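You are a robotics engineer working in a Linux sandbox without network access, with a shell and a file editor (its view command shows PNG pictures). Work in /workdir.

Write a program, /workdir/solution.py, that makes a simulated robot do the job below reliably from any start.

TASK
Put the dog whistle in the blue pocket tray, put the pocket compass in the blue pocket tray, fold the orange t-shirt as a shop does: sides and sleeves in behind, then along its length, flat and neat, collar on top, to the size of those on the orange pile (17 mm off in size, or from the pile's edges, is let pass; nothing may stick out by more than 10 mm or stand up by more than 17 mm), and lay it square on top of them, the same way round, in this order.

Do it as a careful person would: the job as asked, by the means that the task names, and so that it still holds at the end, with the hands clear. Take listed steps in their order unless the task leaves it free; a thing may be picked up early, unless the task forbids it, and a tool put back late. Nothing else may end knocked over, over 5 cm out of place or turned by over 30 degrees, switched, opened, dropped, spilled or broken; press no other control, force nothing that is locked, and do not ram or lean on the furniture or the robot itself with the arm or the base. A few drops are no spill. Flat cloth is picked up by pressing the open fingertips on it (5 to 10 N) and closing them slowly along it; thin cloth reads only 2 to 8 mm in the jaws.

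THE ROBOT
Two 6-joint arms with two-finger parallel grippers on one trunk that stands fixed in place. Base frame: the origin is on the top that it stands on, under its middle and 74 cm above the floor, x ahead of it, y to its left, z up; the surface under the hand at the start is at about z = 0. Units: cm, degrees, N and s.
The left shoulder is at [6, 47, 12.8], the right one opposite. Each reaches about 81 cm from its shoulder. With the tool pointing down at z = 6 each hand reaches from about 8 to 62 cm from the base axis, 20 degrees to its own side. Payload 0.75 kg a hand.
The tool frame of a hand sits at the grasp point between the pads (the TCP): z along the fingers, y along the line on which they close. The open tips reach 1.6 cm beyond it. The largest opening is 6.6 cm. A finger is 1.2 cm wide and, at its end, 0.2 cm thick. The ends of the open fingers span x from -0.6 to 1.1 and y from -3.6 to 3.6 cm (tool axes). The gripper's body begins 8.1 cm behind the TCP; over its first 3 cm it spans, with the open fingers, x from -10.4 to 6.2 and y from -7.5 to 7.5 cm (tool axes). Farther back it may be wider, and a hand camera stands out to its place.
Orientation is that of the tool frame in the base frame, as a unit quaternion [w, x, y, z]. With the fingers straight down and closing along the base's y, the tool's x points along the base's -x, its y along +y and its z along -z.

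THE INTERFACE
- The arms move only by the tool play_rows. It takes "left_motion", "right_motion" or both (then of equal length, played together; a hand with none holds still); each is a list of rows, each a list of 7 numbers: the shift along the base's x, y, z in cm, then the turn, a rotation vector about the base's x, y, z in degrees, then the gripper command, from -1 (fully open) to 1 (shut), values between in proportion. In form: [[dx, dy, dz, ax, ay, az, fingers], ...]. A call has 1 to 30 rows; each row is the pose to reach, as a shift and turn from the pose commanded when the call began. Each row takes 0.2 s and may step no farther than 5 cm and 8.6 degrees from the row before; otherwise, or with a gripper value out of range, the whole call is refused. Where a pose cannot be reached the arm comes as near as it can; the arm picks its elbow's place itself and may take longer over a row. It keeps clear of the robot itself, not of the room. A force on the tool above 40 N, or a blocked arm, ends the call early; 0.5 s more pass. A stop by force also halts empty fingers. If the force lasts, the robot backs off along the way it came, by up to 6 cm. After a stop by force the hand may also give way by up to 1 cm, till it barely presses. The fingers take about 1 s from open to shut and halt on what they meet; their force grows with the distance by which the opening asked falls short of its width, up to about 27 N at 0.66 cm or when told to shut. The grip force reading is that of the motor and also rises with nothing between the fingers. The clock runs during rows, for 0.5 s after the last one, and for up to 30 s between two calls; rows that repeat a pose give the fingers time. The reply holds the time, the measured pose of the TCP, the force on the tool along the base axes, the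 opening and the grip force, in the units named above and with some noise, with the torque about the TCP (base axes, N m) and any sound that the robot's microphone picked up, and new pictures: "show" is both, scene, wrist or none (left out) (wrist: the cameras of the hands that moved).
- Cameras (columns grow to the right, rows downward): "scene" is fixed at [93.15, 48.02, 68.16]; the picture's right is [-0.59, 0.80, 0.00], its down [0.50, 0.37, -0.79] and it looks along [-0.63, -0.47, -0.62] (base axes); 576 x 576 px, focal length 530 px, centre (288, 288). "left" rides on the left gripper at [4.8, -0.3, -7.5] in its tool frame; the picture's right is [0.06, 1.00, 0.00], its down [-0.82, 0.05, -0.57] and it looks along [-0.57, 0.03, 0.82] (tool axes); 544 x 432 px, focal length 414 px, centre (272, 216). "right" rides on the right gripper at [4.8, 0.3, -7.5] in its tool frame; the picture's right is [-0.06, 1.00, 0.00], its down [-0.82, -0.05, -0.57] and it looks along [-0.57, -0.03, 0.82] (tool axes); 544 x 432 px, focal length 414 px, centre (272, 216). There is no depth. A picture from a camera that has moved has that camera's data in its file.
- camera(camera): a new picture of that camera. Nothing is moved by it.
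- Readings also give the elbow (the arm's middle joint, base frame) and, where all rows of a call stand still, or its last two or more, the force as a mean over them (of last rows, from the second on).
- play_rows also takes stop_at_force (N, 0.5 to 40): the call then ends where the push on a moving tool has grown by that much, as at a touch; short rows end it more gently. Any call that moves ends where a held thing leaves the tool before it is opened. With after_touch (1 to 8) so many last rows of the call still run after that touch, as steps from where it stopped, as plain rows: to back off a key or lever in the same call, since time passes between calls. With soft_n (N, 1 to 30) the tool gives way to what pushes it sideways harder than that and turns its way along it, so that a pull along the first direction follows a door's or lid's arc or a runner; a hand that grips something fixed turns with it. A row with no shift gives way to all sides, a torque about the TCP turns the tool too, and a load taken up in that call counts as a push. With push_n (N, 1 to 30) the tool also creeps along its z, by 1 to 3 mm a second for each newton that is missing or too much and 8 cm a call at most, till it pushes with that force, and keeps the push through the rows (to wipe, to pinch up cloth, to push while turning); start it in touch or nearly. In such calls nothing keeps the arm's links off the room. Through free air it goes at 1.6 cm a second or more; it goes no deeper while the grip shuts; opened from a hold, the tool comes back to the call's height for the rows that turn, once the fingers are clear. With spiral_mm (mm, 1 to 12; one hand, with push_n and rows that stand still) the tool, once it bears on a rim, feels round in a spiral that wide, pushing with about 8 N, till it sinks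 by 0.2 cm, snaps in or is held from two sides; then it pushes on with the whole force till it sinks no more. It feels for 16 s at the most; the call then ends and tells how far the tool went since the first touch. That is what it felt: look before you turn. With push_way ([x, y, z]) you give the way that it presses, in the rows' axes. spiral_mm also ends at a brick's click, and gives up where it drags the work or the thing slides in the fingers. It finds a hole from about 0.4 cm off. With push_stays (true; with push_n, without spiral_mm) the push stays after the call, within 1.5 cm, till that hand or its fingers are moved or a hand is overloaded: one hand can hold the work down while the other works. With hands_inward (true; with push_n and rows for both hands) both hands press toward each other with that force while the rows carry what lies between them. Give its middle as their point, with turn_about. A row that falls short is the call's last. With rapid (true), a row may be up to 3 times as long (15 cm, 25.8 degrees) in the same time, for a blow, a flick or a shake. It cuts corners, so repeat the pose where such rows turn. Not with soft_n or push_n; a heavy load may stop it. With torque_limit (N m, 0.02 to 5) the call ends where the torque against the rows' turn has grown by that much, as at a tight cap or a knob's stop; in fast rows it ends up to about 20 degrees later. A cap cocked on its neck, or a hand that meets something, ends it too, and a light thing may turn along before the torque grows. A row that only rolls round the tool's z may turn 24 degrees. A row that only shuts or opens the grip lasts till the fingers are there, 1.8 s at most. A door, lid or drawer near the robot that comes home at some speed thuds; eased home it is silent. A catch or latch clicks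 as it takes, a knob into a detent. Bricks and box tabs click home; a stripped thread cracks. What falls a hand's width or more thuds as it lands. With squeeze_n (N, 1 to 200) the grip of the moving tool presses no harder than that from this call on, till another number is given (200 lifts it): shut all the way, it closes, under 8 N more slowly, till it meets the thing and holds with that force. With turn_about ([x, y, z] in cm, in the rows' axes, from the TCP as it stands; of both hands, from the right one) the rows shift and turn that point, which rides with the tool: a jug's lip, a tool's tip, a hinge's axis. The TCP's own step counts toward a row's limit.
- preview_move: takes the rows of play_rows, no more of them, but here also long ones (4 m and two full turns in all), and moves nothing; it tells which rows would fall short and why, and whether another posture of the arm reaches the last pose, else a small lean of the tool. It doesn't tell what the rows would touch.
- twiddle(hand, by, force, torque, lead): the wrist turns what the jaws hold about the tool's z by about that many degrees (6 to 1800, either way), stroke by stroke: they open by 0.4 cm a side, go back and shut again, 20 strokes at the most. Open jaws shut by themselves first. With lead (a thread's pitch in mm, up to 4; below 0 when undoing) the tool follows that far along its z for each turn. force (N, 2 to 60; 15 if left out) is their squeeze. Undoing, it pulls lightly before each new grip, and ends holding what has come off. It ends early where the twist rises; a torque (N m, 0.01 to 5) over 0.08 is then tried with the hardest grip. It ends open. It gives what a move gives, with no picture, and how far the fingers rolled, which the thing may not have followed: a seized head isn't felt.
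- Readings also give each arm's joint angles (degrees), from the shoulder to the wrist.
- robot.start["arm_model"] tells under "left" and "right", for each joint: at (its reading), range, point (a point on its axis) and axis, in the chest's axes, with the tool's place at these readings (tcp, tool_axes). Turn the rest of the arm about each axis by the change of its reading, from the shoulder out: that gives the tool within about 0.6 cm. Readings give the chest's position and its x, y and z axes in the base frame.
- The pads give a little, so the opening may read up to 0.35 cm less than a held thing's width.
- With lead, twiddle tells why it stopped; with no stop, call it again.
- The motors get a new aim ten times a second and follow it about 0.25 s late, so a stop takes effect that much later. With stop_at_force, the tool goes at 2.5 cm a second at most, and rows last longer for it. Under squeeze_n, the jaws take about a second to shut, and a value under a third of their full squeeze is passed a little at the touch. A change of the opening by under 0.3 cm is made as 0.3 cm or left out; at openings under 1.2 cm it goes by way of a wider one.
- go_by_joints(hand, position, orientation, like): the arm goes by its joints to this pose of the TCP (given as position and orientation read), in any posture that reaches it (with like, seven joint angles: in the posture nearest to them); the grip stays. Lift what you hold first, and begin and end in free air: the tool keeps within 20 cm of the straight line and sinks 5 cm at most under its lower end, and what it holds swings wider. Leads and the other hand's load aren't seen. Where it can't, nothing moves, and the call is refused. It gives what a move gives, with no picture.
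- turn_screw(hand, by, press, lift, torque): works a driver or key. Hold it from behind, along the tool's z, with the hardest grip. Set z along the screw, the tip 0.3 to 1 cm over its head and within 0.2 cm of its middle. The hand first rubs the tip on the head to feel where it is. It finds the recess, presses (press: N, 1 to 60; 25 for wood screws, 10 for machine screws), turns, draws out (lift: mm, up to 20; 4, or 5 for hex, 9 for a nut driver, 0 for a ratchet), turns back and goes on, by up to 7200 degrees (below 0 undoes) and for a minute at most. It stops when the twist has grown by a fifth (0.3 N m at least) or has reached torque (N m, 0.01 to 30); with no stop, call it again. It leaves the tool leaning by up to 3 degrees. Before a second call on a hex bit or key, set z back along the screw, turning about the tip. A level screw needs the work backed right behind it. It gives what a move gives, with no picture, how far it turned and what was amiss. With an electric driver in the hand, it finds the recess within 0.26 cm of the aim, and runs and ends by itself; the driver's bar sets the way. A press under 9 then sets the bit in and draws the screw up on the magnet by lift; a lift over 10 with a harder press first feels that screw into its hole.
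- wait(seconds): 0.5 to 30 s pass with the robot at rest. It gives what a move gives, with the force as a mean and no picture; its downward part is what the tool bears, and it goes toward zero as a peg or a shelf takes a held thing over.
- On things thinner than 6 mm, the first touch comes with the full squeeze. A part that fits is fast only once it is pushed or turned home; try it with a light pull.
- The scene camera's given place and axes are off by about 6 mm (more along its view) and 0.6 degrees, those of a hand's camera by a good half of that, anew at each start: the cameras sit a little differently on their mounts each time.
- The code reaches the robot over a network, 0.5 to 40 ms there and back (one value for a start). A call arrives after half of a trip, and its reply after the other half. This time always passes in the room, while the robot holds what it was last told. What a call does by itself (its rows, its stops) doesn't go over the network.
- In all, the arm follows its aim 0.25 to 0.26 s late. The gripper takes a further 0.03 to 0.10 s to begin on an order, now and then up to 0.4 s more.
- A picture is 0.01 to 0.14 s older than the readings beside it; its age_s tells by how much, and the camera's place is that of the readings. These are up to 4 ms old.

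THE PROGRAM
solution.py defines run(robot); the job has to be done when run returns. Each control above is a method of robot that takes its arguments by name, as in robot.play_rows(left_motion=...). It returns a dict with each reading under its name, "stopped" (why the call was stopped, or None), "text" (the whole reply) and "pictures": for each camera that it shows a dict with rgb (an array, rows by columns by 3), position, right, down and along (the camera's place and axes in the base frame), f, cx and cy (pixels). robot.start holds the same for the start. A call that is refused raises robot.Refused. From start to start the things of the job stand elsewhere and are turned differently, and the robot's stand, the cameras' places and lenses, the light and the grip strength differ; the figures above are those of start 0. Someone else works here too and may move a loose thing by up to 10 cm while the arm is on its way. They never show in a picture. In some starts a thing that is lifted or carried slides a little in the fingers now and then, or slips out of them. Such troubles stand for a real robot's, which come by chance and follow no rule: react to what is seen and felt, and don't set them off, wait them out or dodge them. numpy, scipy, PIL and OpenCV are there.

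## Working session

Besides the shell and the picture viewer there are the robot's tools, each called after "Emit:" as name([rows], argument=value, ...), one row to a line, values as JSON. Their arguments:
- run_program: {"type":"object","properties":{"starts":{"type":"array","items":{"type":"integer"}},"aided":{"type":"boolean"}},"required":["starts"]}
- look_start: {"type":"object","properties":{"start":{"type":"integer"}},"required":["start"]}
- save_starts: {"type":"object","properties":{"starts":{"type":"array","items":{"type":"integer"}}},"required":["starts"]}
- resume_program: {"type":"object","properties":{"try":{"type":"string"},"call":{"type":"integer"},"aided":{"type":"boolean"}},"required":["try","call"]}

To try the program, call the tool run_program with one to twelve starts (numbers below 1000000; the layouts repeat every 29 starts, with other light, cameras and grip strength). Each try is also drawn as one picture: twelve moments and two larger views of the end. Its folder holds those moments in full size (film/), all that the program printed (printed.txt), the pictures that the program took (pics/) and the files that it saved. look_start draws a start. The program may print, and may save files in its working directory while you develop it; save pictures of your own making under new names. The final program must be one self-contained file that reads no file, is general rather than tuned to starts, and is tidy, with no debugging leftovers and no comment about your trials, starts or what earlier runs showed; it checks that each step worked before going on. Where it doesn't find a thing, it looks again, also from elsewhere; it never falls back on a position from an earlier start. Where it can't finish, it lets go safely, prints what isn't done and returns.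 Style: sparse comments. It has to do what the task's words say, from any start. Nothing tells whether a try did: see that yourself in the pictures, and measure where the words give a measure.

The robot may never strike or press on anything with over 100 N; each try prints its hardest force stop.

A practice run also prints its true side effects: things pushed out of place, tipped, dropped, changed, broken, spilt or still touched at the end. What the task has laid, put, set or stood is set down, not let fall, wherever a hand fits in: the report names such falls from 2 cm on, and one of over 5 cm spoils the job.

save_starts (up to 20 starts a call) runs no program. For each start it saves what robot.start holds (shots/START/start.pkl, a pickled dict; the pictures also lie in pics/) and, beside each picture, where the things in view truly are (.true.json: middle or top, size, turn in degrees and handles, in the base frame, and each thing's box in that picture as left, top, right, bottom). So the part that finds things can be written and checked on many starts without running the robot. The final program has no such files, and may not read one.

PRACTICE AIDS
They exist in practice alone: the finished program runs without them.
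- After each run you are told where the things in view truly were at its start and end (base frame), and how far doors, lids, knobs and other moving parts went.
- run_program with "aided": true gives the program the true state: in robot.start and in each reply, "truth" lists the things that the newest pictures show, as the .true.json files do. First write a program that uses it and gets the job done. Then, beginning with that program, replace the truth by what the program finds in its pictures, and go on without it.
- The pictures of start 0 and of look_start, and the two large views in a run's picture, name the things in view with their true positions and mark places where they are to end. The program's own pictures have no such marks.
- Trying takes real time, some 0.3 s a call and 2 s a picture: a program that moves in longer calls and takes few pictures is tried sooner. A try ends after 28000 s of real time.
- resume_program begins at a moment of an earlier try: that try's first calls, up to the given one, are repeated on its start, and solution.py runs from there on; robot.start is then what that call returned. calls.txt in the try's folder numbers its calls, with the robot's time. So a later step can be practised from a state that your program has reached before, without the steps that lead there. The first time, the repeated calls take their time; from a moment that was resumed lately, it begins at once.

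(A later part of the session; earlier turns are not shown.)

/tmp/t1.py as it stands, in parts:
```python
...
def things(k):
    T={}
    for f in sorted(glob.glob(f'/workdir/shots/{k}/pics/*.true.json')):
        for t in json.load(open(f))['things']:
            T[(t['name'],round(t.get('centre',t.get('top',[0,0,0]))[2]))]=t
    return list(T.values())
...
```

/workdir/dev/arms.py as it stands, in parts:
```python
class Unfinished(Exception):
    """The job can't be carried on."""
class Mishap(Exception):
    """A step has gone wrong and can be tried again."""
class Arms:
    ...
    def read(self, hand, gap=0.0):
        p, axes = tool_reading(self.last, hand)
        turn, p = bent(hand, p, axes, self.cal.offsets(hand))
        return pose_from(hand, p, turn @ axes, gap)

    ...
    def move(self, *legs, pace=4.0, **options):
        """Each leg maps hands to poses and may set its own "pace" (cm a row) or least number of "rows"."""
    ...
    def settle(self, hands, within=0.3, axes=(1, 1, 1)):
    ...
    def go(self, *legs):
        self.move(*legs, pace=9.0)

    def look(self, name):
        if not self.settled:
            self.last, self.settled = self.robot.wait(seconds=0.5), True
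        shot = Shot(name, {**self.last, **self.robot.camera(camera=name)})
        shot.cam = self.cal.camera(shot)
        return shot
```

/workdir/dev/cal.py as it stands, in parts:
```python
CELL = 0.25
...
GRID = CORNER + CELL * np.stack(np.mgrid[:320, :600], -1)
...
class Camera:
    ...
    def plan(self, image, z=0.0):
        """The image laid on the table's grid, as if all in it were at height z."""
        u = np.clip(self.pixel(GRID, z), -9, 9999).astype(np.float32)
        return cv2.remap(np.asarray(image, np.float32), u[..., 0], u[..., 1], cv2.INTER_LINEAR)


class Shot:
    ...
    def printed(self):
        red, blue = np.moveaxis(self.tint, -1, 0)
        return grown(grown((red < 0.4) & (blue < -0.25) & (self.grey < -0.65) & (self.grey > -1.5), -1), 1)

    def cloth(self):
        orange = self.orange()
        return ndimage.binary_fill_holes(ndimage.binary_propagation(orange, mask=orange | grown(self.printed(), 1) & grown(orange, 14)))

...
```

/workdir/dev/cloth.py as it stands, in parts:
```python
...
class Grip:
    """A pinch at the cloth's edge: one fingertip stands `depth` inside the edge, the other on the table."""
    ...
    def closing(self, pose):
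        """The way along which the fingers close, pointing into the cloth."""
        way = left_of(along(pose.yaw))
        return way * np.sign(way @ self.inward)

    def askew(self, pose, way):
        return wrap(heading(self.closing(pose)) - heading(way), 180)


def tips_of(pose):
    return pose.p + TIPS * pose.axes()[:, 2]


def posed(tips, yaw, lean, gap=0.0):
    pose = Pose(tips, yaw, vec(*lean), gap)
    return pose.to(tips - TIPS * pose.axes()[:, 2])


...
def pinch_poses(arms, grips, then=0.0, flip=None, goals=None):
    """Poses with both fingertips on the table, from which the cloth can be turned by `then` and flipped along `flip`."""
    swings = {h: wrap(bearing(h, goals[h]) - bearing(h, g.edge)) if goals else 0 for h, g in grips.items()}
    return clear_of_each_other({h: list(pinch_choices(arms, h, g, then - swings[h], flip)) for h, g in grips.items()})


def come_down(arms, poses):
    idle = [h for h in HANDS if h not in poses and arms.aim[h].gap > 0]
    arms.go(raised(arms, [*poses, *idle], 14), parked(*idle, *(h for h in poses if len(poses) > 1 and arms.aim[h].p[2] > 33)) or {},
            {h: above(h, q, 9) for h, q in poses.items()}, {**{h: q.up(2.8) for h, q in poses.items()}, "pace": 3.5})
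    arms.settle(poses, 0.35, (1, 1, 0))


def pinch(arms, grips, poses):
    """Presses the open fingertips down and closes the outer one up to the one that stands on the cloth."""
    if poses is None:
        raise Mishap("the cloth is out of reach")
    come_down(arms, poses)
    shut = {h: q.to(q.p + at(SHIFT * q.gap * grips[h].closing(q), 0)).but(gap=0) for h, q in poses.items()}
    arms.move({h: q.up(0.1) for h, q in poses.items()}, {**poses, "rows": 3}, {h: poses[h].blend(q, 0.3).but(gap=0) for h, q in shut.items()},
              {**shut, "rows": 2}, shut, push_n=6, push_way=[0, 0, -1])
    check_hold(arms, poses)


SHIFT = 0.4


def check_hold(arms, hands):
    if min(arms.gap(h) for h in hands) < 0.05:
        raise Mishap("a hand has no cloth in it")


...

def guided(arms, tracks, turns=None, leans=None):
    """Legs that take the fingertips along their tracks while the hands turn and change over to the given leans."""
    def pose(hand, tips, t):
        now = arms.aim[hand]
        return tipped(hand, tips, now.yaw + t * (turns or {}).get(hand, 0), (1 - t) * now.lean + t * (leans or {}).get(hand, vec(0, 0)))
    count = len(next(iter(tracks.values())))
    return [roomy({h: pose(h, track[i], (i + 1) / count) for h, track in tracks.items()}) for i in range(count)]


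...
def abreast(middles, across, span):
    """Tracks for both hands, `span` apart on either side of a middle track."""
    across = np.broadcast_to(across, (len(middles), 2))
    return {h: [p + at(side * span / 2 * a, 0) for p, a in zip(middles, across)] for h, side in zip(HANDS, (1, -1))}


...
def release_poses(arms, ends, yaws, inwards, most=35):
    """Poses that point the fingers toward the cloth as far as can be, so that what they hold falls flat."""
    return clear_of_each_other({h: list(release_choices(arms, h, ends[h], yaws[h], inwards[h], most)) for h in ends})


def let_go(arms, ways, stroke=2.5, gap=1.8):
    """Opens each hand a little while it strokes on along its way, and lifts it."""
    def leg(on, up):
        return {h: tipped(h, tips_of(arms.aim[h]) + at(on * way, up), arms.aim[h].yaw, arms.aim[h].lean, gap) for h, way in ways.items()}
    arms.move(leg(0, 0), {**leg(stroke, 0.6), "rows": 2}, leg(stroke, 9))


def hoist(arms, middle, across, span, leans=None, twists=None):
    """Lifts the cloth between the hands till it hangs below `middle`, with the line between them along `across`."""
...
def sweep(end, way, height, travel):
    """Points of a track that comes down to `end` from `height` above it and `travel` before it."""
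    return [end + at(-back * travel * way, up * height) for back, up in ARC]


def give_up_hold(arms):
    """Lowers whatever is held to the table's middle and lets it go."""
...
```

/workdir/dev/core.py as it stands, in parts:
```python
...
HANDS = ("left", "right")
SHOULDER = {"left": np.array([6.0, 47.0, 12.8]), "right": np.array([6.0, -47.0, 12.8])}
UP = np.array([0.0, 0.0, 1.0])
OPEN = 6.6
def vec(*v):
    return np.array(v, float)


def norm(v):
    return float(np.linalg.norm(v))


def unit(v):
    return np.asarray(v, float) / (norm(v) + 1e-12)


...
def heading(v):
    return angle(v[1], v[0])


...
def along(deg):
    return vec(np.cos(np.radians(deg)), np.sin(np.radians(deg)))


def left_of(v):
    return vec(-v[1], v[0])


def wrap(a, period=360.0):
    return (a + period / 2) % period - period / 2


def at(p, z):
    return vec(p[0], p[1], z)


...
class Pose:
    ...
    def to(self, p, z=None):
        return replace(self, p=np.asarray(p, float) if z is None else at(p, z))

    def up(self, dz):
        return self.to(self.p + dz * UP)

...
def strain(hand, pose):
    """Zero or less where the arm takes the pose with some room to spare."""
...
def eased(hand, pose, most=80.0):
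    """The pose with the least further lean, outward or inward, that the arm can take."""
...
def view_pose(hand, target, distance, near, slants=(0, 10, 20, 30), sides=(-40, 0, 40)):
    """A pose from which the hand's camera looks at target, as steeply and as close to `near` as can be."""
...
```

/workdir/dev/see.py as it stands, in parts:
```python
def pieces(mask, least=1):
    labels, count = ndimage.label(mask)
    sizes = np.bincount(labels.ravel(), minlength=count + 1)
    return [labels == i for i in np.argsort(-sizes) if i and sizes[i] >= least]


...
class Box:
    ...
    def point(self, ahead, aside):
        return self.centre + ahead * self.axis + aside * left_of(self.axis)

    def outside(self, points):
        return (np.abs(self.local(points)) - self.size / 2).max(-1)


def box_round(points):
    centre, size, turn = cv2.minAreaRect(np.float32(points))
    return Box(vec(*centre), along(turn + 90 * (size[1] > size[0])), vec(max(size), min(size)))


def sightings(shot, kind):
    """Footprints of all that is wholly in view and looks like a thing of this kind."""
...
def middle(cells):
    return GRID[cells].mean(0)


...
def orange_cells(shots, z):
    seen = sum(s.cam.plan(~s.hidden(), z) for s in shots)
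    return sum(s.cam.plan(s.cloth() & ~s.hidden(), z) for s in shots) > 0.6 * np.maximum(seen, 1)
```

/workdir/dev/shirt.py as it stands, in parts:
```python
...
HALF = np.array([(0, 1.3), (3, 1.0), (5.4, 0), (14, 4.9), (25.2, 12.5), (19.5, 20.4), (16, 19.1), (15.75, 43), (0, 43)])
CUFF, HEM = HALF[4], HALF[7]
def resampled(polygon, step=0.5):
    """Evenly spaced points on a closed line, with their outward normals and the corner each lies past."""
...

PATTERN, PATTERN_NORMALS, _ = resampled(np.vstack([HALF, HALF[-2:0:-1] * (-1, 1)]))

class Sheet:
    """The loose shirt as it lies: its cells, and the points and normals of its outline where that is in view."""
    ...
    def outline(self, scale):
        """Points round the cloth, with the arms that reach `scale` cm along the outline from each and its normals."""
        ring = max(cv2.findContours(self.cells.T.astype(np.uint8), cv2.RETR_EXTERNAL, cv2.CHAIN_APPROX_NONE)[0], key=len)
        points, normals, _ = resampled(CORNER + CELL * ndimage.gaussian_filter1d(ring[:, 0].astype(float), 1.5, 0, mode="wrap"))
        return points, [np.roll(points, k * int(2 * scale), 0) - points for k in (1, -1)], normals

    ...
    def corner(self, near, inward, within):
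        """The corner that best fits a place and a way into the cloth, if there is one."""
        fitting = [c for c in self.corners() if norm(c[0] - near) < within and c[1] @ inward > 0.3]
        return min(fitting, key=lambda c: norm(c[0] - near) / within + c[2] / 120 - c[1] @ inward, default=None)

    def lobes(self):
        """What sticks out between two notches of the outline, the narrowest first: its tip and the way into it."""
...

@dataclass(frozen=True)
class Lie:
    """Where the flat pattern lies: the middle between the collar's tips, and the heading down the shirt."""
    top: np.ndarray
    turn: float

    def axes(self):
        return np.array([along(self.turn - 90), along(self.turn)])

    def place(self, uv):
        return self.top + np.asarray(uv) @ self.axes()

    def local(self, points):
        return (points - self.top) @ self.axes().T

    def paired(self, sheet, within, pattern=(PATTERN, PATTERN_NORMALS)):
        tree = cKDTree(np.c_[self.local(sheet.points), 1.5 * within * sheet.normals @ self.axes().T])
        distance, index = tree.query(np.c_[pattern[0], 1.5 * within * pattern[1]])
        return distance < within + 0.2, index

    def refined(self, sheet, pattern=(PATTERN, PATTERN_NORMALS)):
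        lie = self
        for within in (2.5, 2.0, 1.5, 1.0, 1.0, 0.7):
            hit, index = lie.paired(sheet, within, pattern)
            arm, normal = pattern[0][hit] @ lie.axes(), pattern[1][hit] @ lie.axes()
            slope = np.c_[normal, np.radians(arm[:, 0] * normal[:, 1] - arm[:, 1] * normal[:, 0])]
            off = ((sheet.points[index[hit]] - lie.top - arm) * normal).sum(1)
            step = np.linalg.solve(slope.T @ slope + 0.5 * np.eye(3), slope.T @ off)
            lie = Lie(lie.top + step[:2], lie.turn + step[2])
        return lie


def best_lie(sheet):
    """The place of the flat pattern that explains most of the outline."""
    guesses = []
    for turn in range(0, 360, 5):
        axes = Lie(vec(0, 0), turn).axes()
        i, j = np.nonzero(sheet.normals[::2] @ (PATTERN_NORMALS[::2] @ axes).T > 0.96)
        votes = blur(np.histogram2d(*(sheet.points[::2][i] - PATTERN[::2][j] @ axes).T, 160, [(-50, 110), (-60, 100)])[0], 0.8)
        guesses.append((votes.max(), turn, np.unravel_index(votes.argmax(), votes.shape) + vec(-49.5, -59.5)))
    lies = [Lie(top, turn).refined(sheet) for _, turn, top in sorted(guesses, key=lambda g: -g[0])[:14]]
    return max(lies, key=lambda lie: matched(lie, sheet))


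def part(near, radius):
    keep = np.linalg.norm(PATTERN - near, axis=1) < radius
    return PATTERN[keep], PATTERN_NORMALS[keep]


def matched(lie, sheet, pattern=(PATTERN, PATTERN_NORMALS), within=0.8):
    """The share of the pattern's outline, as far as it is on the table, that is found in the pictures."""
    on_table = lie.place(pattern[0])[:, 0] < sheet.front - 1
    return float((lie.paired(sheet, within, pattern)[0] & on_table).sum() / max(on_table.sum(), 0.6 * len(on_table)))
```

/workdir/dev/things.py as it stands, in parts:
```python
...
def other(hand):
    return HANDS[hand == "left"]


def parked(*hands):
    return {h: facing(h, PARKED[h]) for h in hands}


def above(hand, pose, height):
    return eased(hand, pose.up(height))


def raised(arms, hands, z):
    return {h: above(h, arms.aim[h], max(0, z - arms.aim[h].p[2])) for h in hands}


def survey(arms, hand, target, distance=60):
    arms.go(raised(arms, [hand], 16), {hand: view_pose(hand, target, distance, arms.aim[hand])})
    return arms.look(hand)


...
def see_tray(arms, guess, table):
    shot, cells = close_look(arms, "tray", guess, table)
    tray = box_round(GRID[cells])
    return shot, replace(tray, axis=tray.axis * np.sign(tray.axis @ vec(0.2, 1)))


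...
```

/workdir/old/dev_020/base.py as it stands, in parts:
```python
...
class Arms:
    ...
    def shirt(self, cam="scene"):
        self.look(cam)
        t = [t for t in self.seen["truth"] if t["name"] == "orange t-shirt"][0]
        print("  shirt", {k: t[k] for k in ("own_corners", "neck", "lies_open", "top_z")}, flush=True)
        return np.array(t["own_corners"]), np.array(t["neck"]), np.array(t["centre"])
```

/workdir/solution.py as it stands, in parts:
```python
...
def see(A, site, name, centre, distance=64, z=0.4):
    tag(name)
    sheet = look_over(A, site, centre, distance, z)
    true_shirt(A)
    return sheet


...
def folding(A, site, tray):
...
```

```bash
cd /workdir; python3 - <<'EOF'
import re
s=open('dev/cloth.py').read()
s=s.replace('''def above(hand, pose, height):
    return eased(hand, pose.up(height))


''','')
s=s.replace('''SHIFT = 0.4


''','').replace('SHIFT * q.gap','0.4 * q.gap')
s=s.replace('''def guided(arms, tracks, turns=None, leans=None):
    """Legs that take the fingertips along their tracks while the hands turn and change over to the given leans."""''','''def guided(arms, tracks, turns=None, leans=None, lead=0):
    """Legs that take the fingertips along their tracks; past the first `lead` points the hands turn and take on the leans."""''')
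s=s.replace("pose(h, track[i], (i + 1) / count) for h","pose(h, track[i], max(0, i + 1 - lead) / (count - lead)) for h")
head,tail=s.split('@dataclass(frozen=True)\nclass Site:')
open('dev/cloth.py','w').write(head.rstrip()+'\n')
open('dev/flat.py','w').write('''

@dataclass(frozen=True)
class Site:
    pile: Box
    tray: Box
    front: float

    def right(self):
        """The least y at which cloth lies clear of the pile and the tray."""
        return max(box.ring()[:, 1].max() for box in (self.pile, self.tray))

    def bench(self):
        """Where the shirt lies while it is folded."""
        return Lie(vec(np.clip(self.front - 2, 54.5, 56.3), 1.5), 180)

    def spread(self):
        """The place nearest to the bench where the whole shirt lies clear of the pile and the tray."""
        lies = [Lie(self.bench().top + (0, y), 180) for y in np.arange(0, 14, 0.5)]
        return next((lie for lie in lies if min(box.outside(lie.place(PATTERN)).min() for box in (self.pile, self.tray)) > 2), lies[-1])


def look_over(arms, site, centre, distance=64, z=0.4):
    """The loose shirt, seen from above by both hands and again wherever a finger or the picture's edge cuts it off."""
    shots = []
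    for hand in ("left", "right", "left", "right"):
        hand = hand if centre[1] < 20 else "left"
        arms.go(raised(arms, HANDS, 12), {**parked(other(hand)), hand: view_pose(hand, centre, distance, arms.aim[hand])})
        shots.append(arms.look(hand))
        sheet = Sheet(shots, site.pile, site.front, z)
        if sheet.area < 100:
            centre, distance = vec(32, 55 - 25 * len(shots)), 64
        elif len(sheet.gaps) > 1:
            centre, distance = np.median(sheet.gaps, 0), min(distance, 50)
        elif len(shots) > 1 or centre[1] >= 20:
            break
    if sheet.area < 100:
        raise Unfinished("the t-shirt is not to be seen")
    return sheet


def lay_crosswise(arms, site, span):
    """Hangs the shirt up between the hands and lays it down trailing, toward the trunk."""
    end = vec(np.clip(site.front - 31.5, 16.5, 19), max(site.right() + 4, -13) + span / 2, 1)
    track = sweep(end, vec(-1, 0), 35, 37)
    hoist(arms, track[0], vec(0, 1), span)
    arms.move(*guided(arms, abreast(track[1:], vec(0, 1), span)), pace=4.4)
    check_hold(arms, HANDS)
    let_go(arms, {"left": vec(0, 1), "right": vec(0, -1)})


def take(arms, grips, then=0.0, flip=None):
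    poses = pinch_poses(arms, grips, then, flip)
    pinch(arms, grips, poses)
    return poses


def shake_out(arms, site, grip):
    """Trails the shirt from one end, takes the far tip as well and lays it down stretched between the two."""
    take(arms, {"left": grip})
    goal = vec(min(34, site.front - 20), 52, 2.5)
    track = sweep(goal, vec(0, 1), 51, 56)
    start = tips_of(arms.aim["left"])
    arms.move(*guided(arms, {"left": [at(0.7 * start + 0.3 * track[0], 30), *track]}), pace=4.4)
    bundle = Sheet([survey(arms, "right", vec(goal[0], 14), 56)], site.pile, site.front)
    check_hold(arms, ["left"])
    tips = bundle.corners() if bundle.area > 50 else []
    if not tips:
        raise Mishap("the far tip is not to be seen")
    tip, inward, _ = max(tips, key=lambda c: norm(c[0] - goal[:2]) + 0.35 * c[0][0] - c[2] / 25)
    take(arms, {"right": Grip(tip, inward)})
    lay_crosswise(arms, site, min(45, norm(tip - goal[:2]) + 4))


def fetch(arms, sheet):
    """The right hand brings cloth that the left one can't reach to the middle of the table."""
    points, _, normals = sheet.outline(1)
    for k in np.argsort(np.linalg.norm(points - (36, -10), axis=1))[::8]:
        grips = {"right": Grip(points[k], -normals[k])}
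        if pinch_poses(arms, grips):
            take(arms, grips)
            arms.move(raised(arms, ["right"], 35))
            return give_up_hold(arms)
    raise Unfinished("the t-shirt is out of reach")


def cuff_of(sheet, lie, side, within=8):
    across, down = lie.axes() * [[side], [1]]
    return sheet.corner(lie.place(CUFF * (side, 1)), -across, within)


def hem_of(sheet, lie, side, within=6):
    across, down = lie.axes() * [[side], [1]]
    return sheet.corner(lie.place(HEM * (side, 1)), -unit(across + down), within)


def by_hand(corners):
    """Grips for two corners, the left hand taking the one that lies nearer to it."""
    if any(c is None for c in corners):
        return None
    corners = sorted(corners, key=lambda c: norm(c[0] - SHOULDER["left"][:2]) - norm(c[0] - SHOULDER["right"][:2]))
    return {h: Grip(*c[:2]) for h, c in zip(HANDS, corners)}


def turn_needed(grips):
    return wrap(90 - heading(grips["left"].edge - grips["right"].edge))


def spread_cuffs(arms, sheet, lie):
    """Grips for the cuffs, if both lie free, far apart and within reach."""
    grips = by_hand([cuff_of(sheet, lie, side, 9) for side in (1, -1)])
    if grips and sheet.area > 780 and matched(lie, sheet) > 0.33 and norm(grips["left"].edge - grips["right"].edge) > 36:
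        return pinch_poses(arms, grips, turn_needed(grips)) and grips
    return None


def flat_hem(sheet, lie):
    """Grips for the hem's corners, if the lower body lies flat."""
    grips = by_hand([hem_of(sheet, lie, side, 8) for side in (1, -1)])
    if grips and matched(lie, sheet, part(vec(0, 43), 20)) > 0.55 and 27 < norm(grips["left"].edge - grips["right"].edge) < 35:
        return grips
    return None


def lay_by_cuffs(arms, site, grips):
    take(arms, grips, turn_needed(grips))
    lay_crosswise(arms, site, 45)


def lay_by_hem(arms, site, grips):
    """Lifts the shirt by its hem and lays it down with the hem by the trunk."""
    line = grips["left"].held() - grips["right"].held()
    poses = take(arms, grips, turn_needed(grips), left_of(line))
    twists = {h: -grips[h].askew(q, left_of(line)) for h, q in poses.items()}
    end, span = at(site.spread().place((0, 41.7)), 0.8), norm(line) + 1.2
    hoist(arms, end + (43.5, 0, 45.2), vec(0, 1), span, twists=twists)
    tracks = abreast([end + (43.5, 0, 41.7), *sweep(end, vec(-1, 0), 37.5, 42)], vec(0, 1), span)
    inwards = {h: along(twists[h]) for h in HANDS}
    ends = release_poses(arms, {h: t[-1] for h, t in tracks.items()}, {h: arms.aim[h].yaw + twists[h] for h in HANDS}, inwards)
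    arms.move(*guided(arms, tracks, twists, ends and {h: q.lean for h, q in ends.items()}), pace=4.8)
    check_hold(arms, HANDS)
    let_go(arms, {h: -way for h, way in inwards.items()}, 2.0)


def as_spread(sheet, site):
    """The shirt's place, if it lies flat and face down with its hem by the trunk."""
    lie = best_lie(sheet)
    across = lie.local(GRID[sheet.cells])[:, 0]
    good = abs(wrap(lie.turn - 180)) < 15 and matched(lie, sheet) > 0.6 and min(-across.min(), across.max()) > 18.5
    return lie if good and sheet.ink < 8 and flat_hem(sheet, lie) else None


def loose_ends(arms, sheet, face_up):
    """Grips by which the left hand can take the shirt up, the most promising first."""
    ends = sheet.lobes() if sheet.area < 420 else []
    ends += sorted(sheet.corners(), key=lambda c: c[0][0] + c[0][1] if face_up else -c[0][1])
    return [grip for grip in (Grip(*end[:2], 3.2) for end in ends) if pinch_poses(arms, {"left": grip})]


def flatten(arms, site, sheet):
    """Lays the shirt down anew till it is spread out for folding."""
    rng, steps = np.random.default_rng(len(sheet.points)), []
    for _ in range(14):
        lie = best_lie(sheet)
        face_up = abs(wrap(lie.turn)) > 120 and sheet.ink >= 8
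        hem = flat_hem(sheet, lie)
        cuffs = not hem and sheet.ink < 10 and spread_cuffs(arms, sheet, lie)
        try:
            if hem and not face_up and steps[-3:] != ["hem"] * 3:
                steps.append("hem")
                lay_by_hem(arms, site, hem)
            elif cuffs and steps[-2:] != ["cuffs"] * 2:
                steps.append("cuffs")
                lay_by_cuffs(arms, site, cuffs)
            elif ends := loose_ends(arms, sheet, hem and face_up):
                steps.append("shake")
                shake_out(arms, site, ends[rng.integers(len(ends)) if steps[-4:] == ["shake"] * 4 else 0])
            else:
                fetch(arms, sheet)
        except Mishap:
            give_up_hold(arms)
        sheet = look_over(arms, site, vec(32, 10))
        if lie := as_spread(sheet, site):
            return sheet, lie
    raise Unfinished("the t-shirt could not be spread out")
''')

s=open('dev/see.py').read()
s=s.replace('''        return (np.abs(self.local(points)) - self.size / 2).max(-1)
''','''        return (np.abs(self.local(points)) - self.size / 2).max(-1)

    def ring(self):
        corners = [self.point(*(self.size / 2 * s)) for s in ((1, 1), (1, -1), (-1, -1), (-1, 1))]
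        return np.vstack([np.linspace(a, b, 10, endpoint=False) for a, b in zip(corners, np.roll(corners, -1, 0))])

    def toward(self, way):
        return replace(self, axis=self.axis * np.sign(self.axis @ way))
''')
open('dev/see.py','w').write(s.rstrip()+'\n')
s=open('dev/things.py').read()
s=s.replace('''    tray = box_round(GRID[cells])
    return shot, replace(tray, axis=tray.axis * np.sign(tray.axis @ vec(0.2, 1)))''','''    return shot, box_round(GRID[cells]).toward(vec(0.2, 1))''')
open('dev/things.py','w').write(s)
EOF
cat > dev/fold.py <<'EOF'


WIDTH = 17.6
LENGTH = 44.3
SHORT = 1.0
HALF_FOLDED = resampled(np.vstack([HALF, [(-WIDTH / 2, 43), (-WIDTH / 2, 2), (-5.4, 0), (-3, 1)]]))[:2]


def page_turn(start, end, rise=0.7, count=8):
    """A track over a fold line, low enough not to lift what stays on the table."""
    height = rise * norm((end - start)[:2]) / 2 + 0.6
    return [start + (end - start) * (1 - np.cos(a)) / 2 + height * np.sin(a) * UP for a in np.linspace(0, np.pi, count + 1)[1:]]


def mirrored(v, normal):
    return v - 2 * (v @ normal) * normal


def rotated(v, by):
    return norm(v) * along(heading(v) + by)


def turn_over(arms, grips, way, tracks, turn=0.0, lead=0, tilt=35, gap=1.8, stroke=2.0):
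    """Pinches the cloth and takes it along the tracks, so that it is flipped along `way` and turned by `turn`."""
    ends = {h: track[-1] for h, track in tracks.items()}
    poses = pinch_poses(arms, grips, turn, way, ends)
    if not poses:
        raise Mishap("the cloth is out of reach")
    turns = {h: turn - 2 * grips[h].askew(q, way) for h, q in poses.items()}
    inwards = {h: rotated(mirrored(grips[h].closing(q), way), turn) for h, q in poses.items()}
    final = release_poses(arms, ends, {h: q.yaw + turns[h] for h, q in poses.items()}, inwards, tilt)
    if not final:
        raise Mishap("the cloth's new place is out of reach")
    pinch(arms, grips, poses)
    legs = guided(arms, tracks, turns, {h: q.lean for h, q in final.items()}, lead)
    for stage in filter(None, (legs[:lead], legs[lead:])):
        arms.move(*stage, pace=3.2)
        arms.settle(poses, 0.4, (1, 1, 0))
        check_hold(arms, poses)
    let_go(arms, {h: -inward for h, inward in inwards.items()}, stroke, gap)


def side_grips(sheet, lie, side):
    """Grips for the sleeve's outer corner and the hem's corner on one side."""
    across, down = lie.axes() * [[side], [1]]
    sleeve = [c for c in sheet.corners() if (c[0] - lie.top) @ down < 26 and (c[0] - lie.top) @ across > 16]
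    points = sheet.outline(1)[0]
    points = points[(points - lie.top) @ down < 26]
    cuff = max(sleeve, key=lambda c: c[0] @ (across - 0.3 * down), default=(points[(points @ across).argmax()], -across))
    hem = hem_of(sheet, lie, side)
    if hem is None:
        raise Mishap("the side does not lie flat")
    own = HANDS[int(across[1] < 0)]
    return {own: Grip(*cuff[:2]), other(own): Grip(hem[0], -unit(across + down))}


def side_track(lie, held, line):
    u, v = held
    return page_turn(at(lie.place(held), 0.3), at(lie.place((2 * line - u, v)), 1.0))


def fold_right(arms, site, sheet, lie):
    """Draws the shirt to the bench by its right side, and folds that side over the back."""
    grips = side_grips(sheet, lie, -1)
    goal = Lie(vec(lie.top[0], site.bench().top[1]), 180)
    pull = lie.place((0, 38))[1] - goal.top[1] > 1.5
    tracks = {}
    for h, line in (("right", -WIDTH / 2 - 0.7), ("left", -WIDTH / 2 + 0.1)):
        held = lie.local(grips[h].held())
        tracks[h] = side_track(goal if pull else lie, held, line)
        if pull:
            start, end = grips[h].held(), goal.place(held + (1.3, 0))
            tracks[h] = [at(0.7 * start + 0.3 * end, 5), at(end, 5.5), *(at(p, max(p[2], 4.5 - i)) for i, p in enumerate(tracks[h][1:]))]
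    turn_over(arms, grips, lie.axes()[0], tracks, wrap(180 - lie.turn) * pull, 2 * pull)


def right_edge(sheet, lie):
    """How far the cloth reaches to the right of the shirt's middle, at the chest and at the hem."""
    u, v = lie.local(GRID[sheet.cells]).T
    return [np.percentile(np.append(u[np.abs(v - down) < 3], 0), 0.3) for down in (12, 38)]


def as_half(sheet, site):
    """The shirt's place, if its right side is well folded."""
    lie = best_lie(sheet, HALF_FOLDED)
    widest = lie.local(GRID[sheet.cells])[:, 0].min()
    good = abs(wrap(lie.turn - 180)) < 15 and matched(lie, sheet, HALF_FOLDED) > 0.6 and widest > -WIDTH / 2 - 2.2
    return lie if good and max(right_edge(sheet, lie)) < -WIDTH / 2 + 1.8 else None


def fold_left(arms, site, sheet, lie):
    grips = side_grips(sheet, lie, 1)
    lines = dict(zip(HANDS, np.add(right_edge(sheet, lie), (WIDTH + 0.7, WIDTH - 0.1))))
    turn_over(arms, grips, -lie.axes()[0], {h: side_track(lie, lie.local(g.held()), lines[h]) for h, g in grips.items()})


def as_oblong(sheet, length, widths):
    """The box round the cloth, pointing away from the collar, if the cloth fills it and is of about this size."""
    box = box_round(GRID[sheet.cells])
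    if abs(box.axis[0]) < 0.7:
        box = Box(box.centre, left_of(box.axis), box.size[::-1])
    box, fill = box.toward(vec(-1, 0)), sheet.area / box.size.prod()
    hanging = max(0, length - box.size[0]) if box.point(-box.size[0] / 2, 0)[0] > sheet.front - 2.5 else 0
    box = Box(box.point(-hanging / 2, 0), box.axis, box.size + (hanging, 0))
    return box if fill > 0.84 and hanging < 12 and abs(box.size[0] - length) < 2.6 and widths[0] < box.size[1] < widths[1] else None


def as_strip(sheet, site):
    return as_oblong(sheet, LENGTH, (16.3, 19.8))


def as_packet(sheet, site):
    return as_oblong(sheet, (LENGTH + SHORT) / 2 - 1, (17, 20.4))


def reach_of(sheet, box, aside=None, ahead=None):
    """The least and greatest extent of the cloth along the box at `aside`, or across it at `ahead`."""
    local = box.local(GRID[sheet.cells])
    k, place = (1, aside) if ahead is None else (0, ahead)
    run = local[np.abs(local[:, k] - place) < 1, 1 - k]
    if not len(run):
        raise Mishap("the shirt is not folded straight")
    return np.percentile(run, 0.5), np.percentile(run, 99.5)


def end_grips(sheet, box, inset, depth=3.0):
    """Grips near both corners of the end that the box points to."""
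    grips = {}
    for h, edge, side in zip(HANDS, reach_of(sheet, box, ahead=box.size[0] / 2 - 5), (1, -1)):
        aside = edge + inset * side
        grips[h] = Grip(box.point(reach_of(sheet, box, aside)[1], aside), -box.axis, depth, 10)
    return grips


def fold_length(arms, site, sheet, strip):
    """Folds the hem up to the shoulders."""
    grips, line, tracks = end_grips(sheet, strip, 2.4), strip.point(SHORT / 2, 0), {}
    for h, side in zip(HANDS, (-1, 1)):
        start = grips[h].held() + 0.4 * side * left_of(strip.axis)
        tracks[h] = page_turn(at(start, 0.3), at(line + mirrored(start - line, strip.axis), 2.0))
    turn_over(arms, grips, -strip.axis, tracks)


def fold_shirt(arms, site, sheet):
    """Folds the shirt on the table, and begins anew where a fold has come out badly."""
    folds, shapes = (fold_right, fold_left, fold_length), (as_spread, as_half, as_strip, as_packet)
    views = (64, 0.4, 22), (56, 1.0, 22), (46, 1.5, 12)
    for _ in range(4):
        sheet, shape = flatten(arms, site, sheet)
        stage = tries = 0
        while shape and tries < 3:
            try:
                folds[stage](arms, site, sheet, shape)
            except Mishap:
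                give_up_hold(arms)
            distance, z, down = views[stage]
            sheet = look_over(arms, site, site.bench().place((0, down)), distance, z)
            if shape := shapes[stage + 1](sheet, site):
                stage, tries = stage + 1, 0
                if stage == len(folds):
                    return sheet, shape
            else:
                shape, tries = shapes[stage](sheet, site), tries + 1
    raise Unfinished("the t-shirt could not be folded neatly")
EOF
cat > dev/pile.py <<'EOF'


PILE = vec(22.9, 18.9)
PILE_TOP = 4.2
FOLDED_HALF = np.array([(0, -10), (3, -10.3), (5.3, -11.3), (8.9, -9.2), (8.6, 9.3), (7.3, 10.6)])
FOLDED = resampled(np.vstack([FOLDED_HALF, FOLDED_HALF[:0:-1] * (-1, 1)]))[:2]
NOWHERE = Box(vec(-99, 0), vec(1, 0), vec(0, 0))


def fitted_pile(shots, guess, z=3.4):
    sheet = Sheet(shots, NOWHERE, 99, z)
    if not len(sheet.points):
        return None
    lie = max((Lie(guess.centre + shift, heading(guess.axis)).refined(sheet, FOLDED) for shift in product((-3, 0, 3), repeat=2)),
              key=lambda lie: matched(lie, sheet, FOLDED))
    return Box(lie.top, along(lie.turn), PILE) if matched(lie, sheet, FOLDED) > 0.6 else None


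def pile_in(shots, near):
    """The pile nearest to a place, pointing from the collars past the print to the fold."""
    cells = min(pieces(orange_cells(shots, 3.4), 4000), key=lambda c: norm(middle(c) - near), default=None)
    if cells is None:
        return None
    box = box_round(GRID[cells])
    ink = (shots[-1].cam.plan(shots[-1].printed(), PILE_TOP) > 0.5) & (box.outside(GRID) < -3)
    if cells.sum() * CELL ** 2 < 0.8 * box.size.prod() or ink.sum() * CELL ** 2 < 6:
        return None
    return fitted_pile(shots, box.toward(middle(ink) - box.centre))


def find_pile(arms, shots):
    found = pieces(orange_cells([s for s in shots if s.cam.p[2] > 35], 3.4), 1500)
    found.sort(key=lambda cells: -cells.sum() / box_round(GRID[cells]).size.prod())
    for spot in (*map(middle, found[:2]), vec(28, -30), vec(28, -48), vec(12, -28), vec(44, -30)):
        if pile := pile_in([survey(arms, "right", spot, 50)], spot):
            return pile
    raise Unfinished("the pile of folded shirts is not to be seen")


def see_pile(arms, guess):
    """The pile's place, from a look straight down on it."""
    shots = []
    for distance in (44, 54, 64):
        shots.append(survey(arms, "right", guess.centre, distance))
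        if pile := fitted_pile(shots, guess) or pile_in(shots[-1:], guess.centre):
            return pile
    return find_pile(arms, shots)


def between(a, b, t):
    return Box(a.centre + t * (b.centre - a.centre), rotated(a.axis, t * wrap(heading(b.axis) - heading(a.axis))), a.size)


def clearance(box, others):
    posts = [box.outside(p) - r for p, r in ((vec(0, 0), 5), (SHOULDER["right"][:2], 10))]
    return min(*posts, *(min(o.outside(box.ring()).min(), box.outside(o.ring()).min()) for o in others))


def route(start, goal, others):
    """Places for the pile to pass on its way, so that it keeps clear of the other things."""
    def cost(stops):
        legs = list(zip([start, *stops], stops))
        tight = sum(max(0, 2 - clearance(between(a, b, t), others)) ** 2 for a, b in legs for t in np.linspace(0, 1, 7)) / len(legs)
        return sum(norm(b.centre - a.centre) + 1 for a, b in legs) + 4 * tight
    half = between(start, goal, 0.5)
    return min([[goal]] + [[replace(half, centre=half.centre + shift), goal] for shift in product(range(-12, 13, 4), repeat=2)], key=cost)


def slide_pile(arms, pile, goal, others, top=PILE_TOP, force=5):
    """Presses the open fingertips on the pile and steers it over the table."""
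    stops = [pile, *route(pile, goal, others)]
    yaws = heading(pile.axis) + np.unwrap([heading(b.axis) - heading(pile.axis) for b in stops], period=360)

    def poses_for(roll, lean):
        return [posed(at(box.centre, top), yaw + roll, lean * along(yaw + roll), OPEN) for box, yaw in zip(stops, yaws)]

    def cost(choice):
        return abs(choice[0]) / 30 + abs(choice[1]) + 5 * max(0, *(strain("right", q) for q in poses_for(*choice)))

    legs = [{"right": q} for q in poses_for(*min(product((0, 90, -90), range(-24, 49, 4)), key=cost))]
    come_down(arms, legs[0])
    arms.move({"right": legs[0]["right"].up(0.1)}, {**legs[0], "rows": 4}, *({**leg, "pace": 1.8} for leg in legs[1:]), legs[-1],
              push_n=force, push_way=[0, 0, -1])
    arms.go(raised(arms, ["right"], 18))


def bring_pile(arms, pile, goal, others):
    """Slides the pile till it stands at the goal; gives its place."""
    for _ in range(3):
        if norm(pile.centre - goal.centre) < 1.5 and abs(wrap(heading(pile.axis) - heading(goal.axis))) < 6:
            break
        slide_pile(arms, pile, goal, others)
        pile = see_pile(arms, goal)
    return pile


def lay_on_pile(arms, sheet, packet, pile):
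    """Lifts the packet by its fold and lays it on the pile with its other face up."""
    grips = end_grips(sheet, packet, 2.2)
    held = {h: packet.local(g.held()) for h, g in grips.items()}
    ahead, aside = np.mean(list(held.values()), 0)
    span, hang = abs(held["left"][1] - held["right"][1]) + 1.0, packet.size[0] / 2 + ahead + 0.5
    start = at(packet.point(ahead, aside), 0.3)
    rise = [start + at(-0.9 * (1 - np.cos(a)) * hang * packet.axis, np.sin(a) * hang) for a in np.radians((20, 45, 75))]
    lay = sweep(at(pile.point(8.3, 0), PILE_TOP + 1.6), pile.axis, hang + 1.5, hang + 2)
    turn = wrap(heading(pile.axis) - heading(-packet.axis))
    middles = [*rise, at(0.5 * (rise[-1] + lay[0]), lay[0][2] + 1), *lay]
    acrosses = [rotated(left_of(-packet.axis), turn * min(1, i / 4)) for i in range(len(middles))]
    turn_over(arms, grips, -packet.axis, abreast(middles, acrosses, span), turn, 5, 45, 3.0, 2.5)
EOF
python3 - <<'EOF'
s=open('/workdir/dev/shirt.py').read()
s=s.replace('''def best_lie(sheet):
    """The place of the flat pattern that explains most of the outline."""''','''def best_lie(sheet, pattern=WHOLE):
    """The place of the pattern that explains most of the outline."""''')
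s=s.replace("(PATTERN_NORMALS[::2] @ axes).T","(pattern[1][::2] @ axes).T").replace("- PATTERN[::2][j] @ axes","- pattern[0][::2][j] @ axes")
s=s.replace("Lie(top, turn).refined(sheet) for","Lie(top, turn).refined(sheet, pattern) for").replace("matched(lie, sheet))","matched(lie, sheet, pattern))")
s=s.replace("pattern=(PATTERN, PATTERN_NORMALS)","pattern=WHOLE")
s=s.replace("PATTERN, PATTERN_NORMALS, _ = resampled(np.vstack([HALF, HALF[-2:0:-1] * (-1, 1)]))","WHOLE = resampled(np.vstack([HALF, HALF[-2:0:-1] * (-1, 1)]))[:2]")
s=s.replace('''    keep = np.linalg.norm(PATTERN - near, axis=1) < radius
    return PATTERN[keep], PATTERN_NORMALS[keep]''','''    keep = np.linalg.norm(WHOLE[0] - near, axis=1) < radius
    return WHOLE[0][keep], WHOLE[1][keep]''')
open('/workdir/dev/shirt.py','w').write(s)
s=open('/workdir/dev/flat.py').read().replace("lie.place(PATTERN)","lie.place(WHOLE[0])")
open('/workdir/dev/flat.py','w').write(s)
EOF
grep -n PATTERN dev/*.py tools/*.py | head
```

```text
(no output)
```

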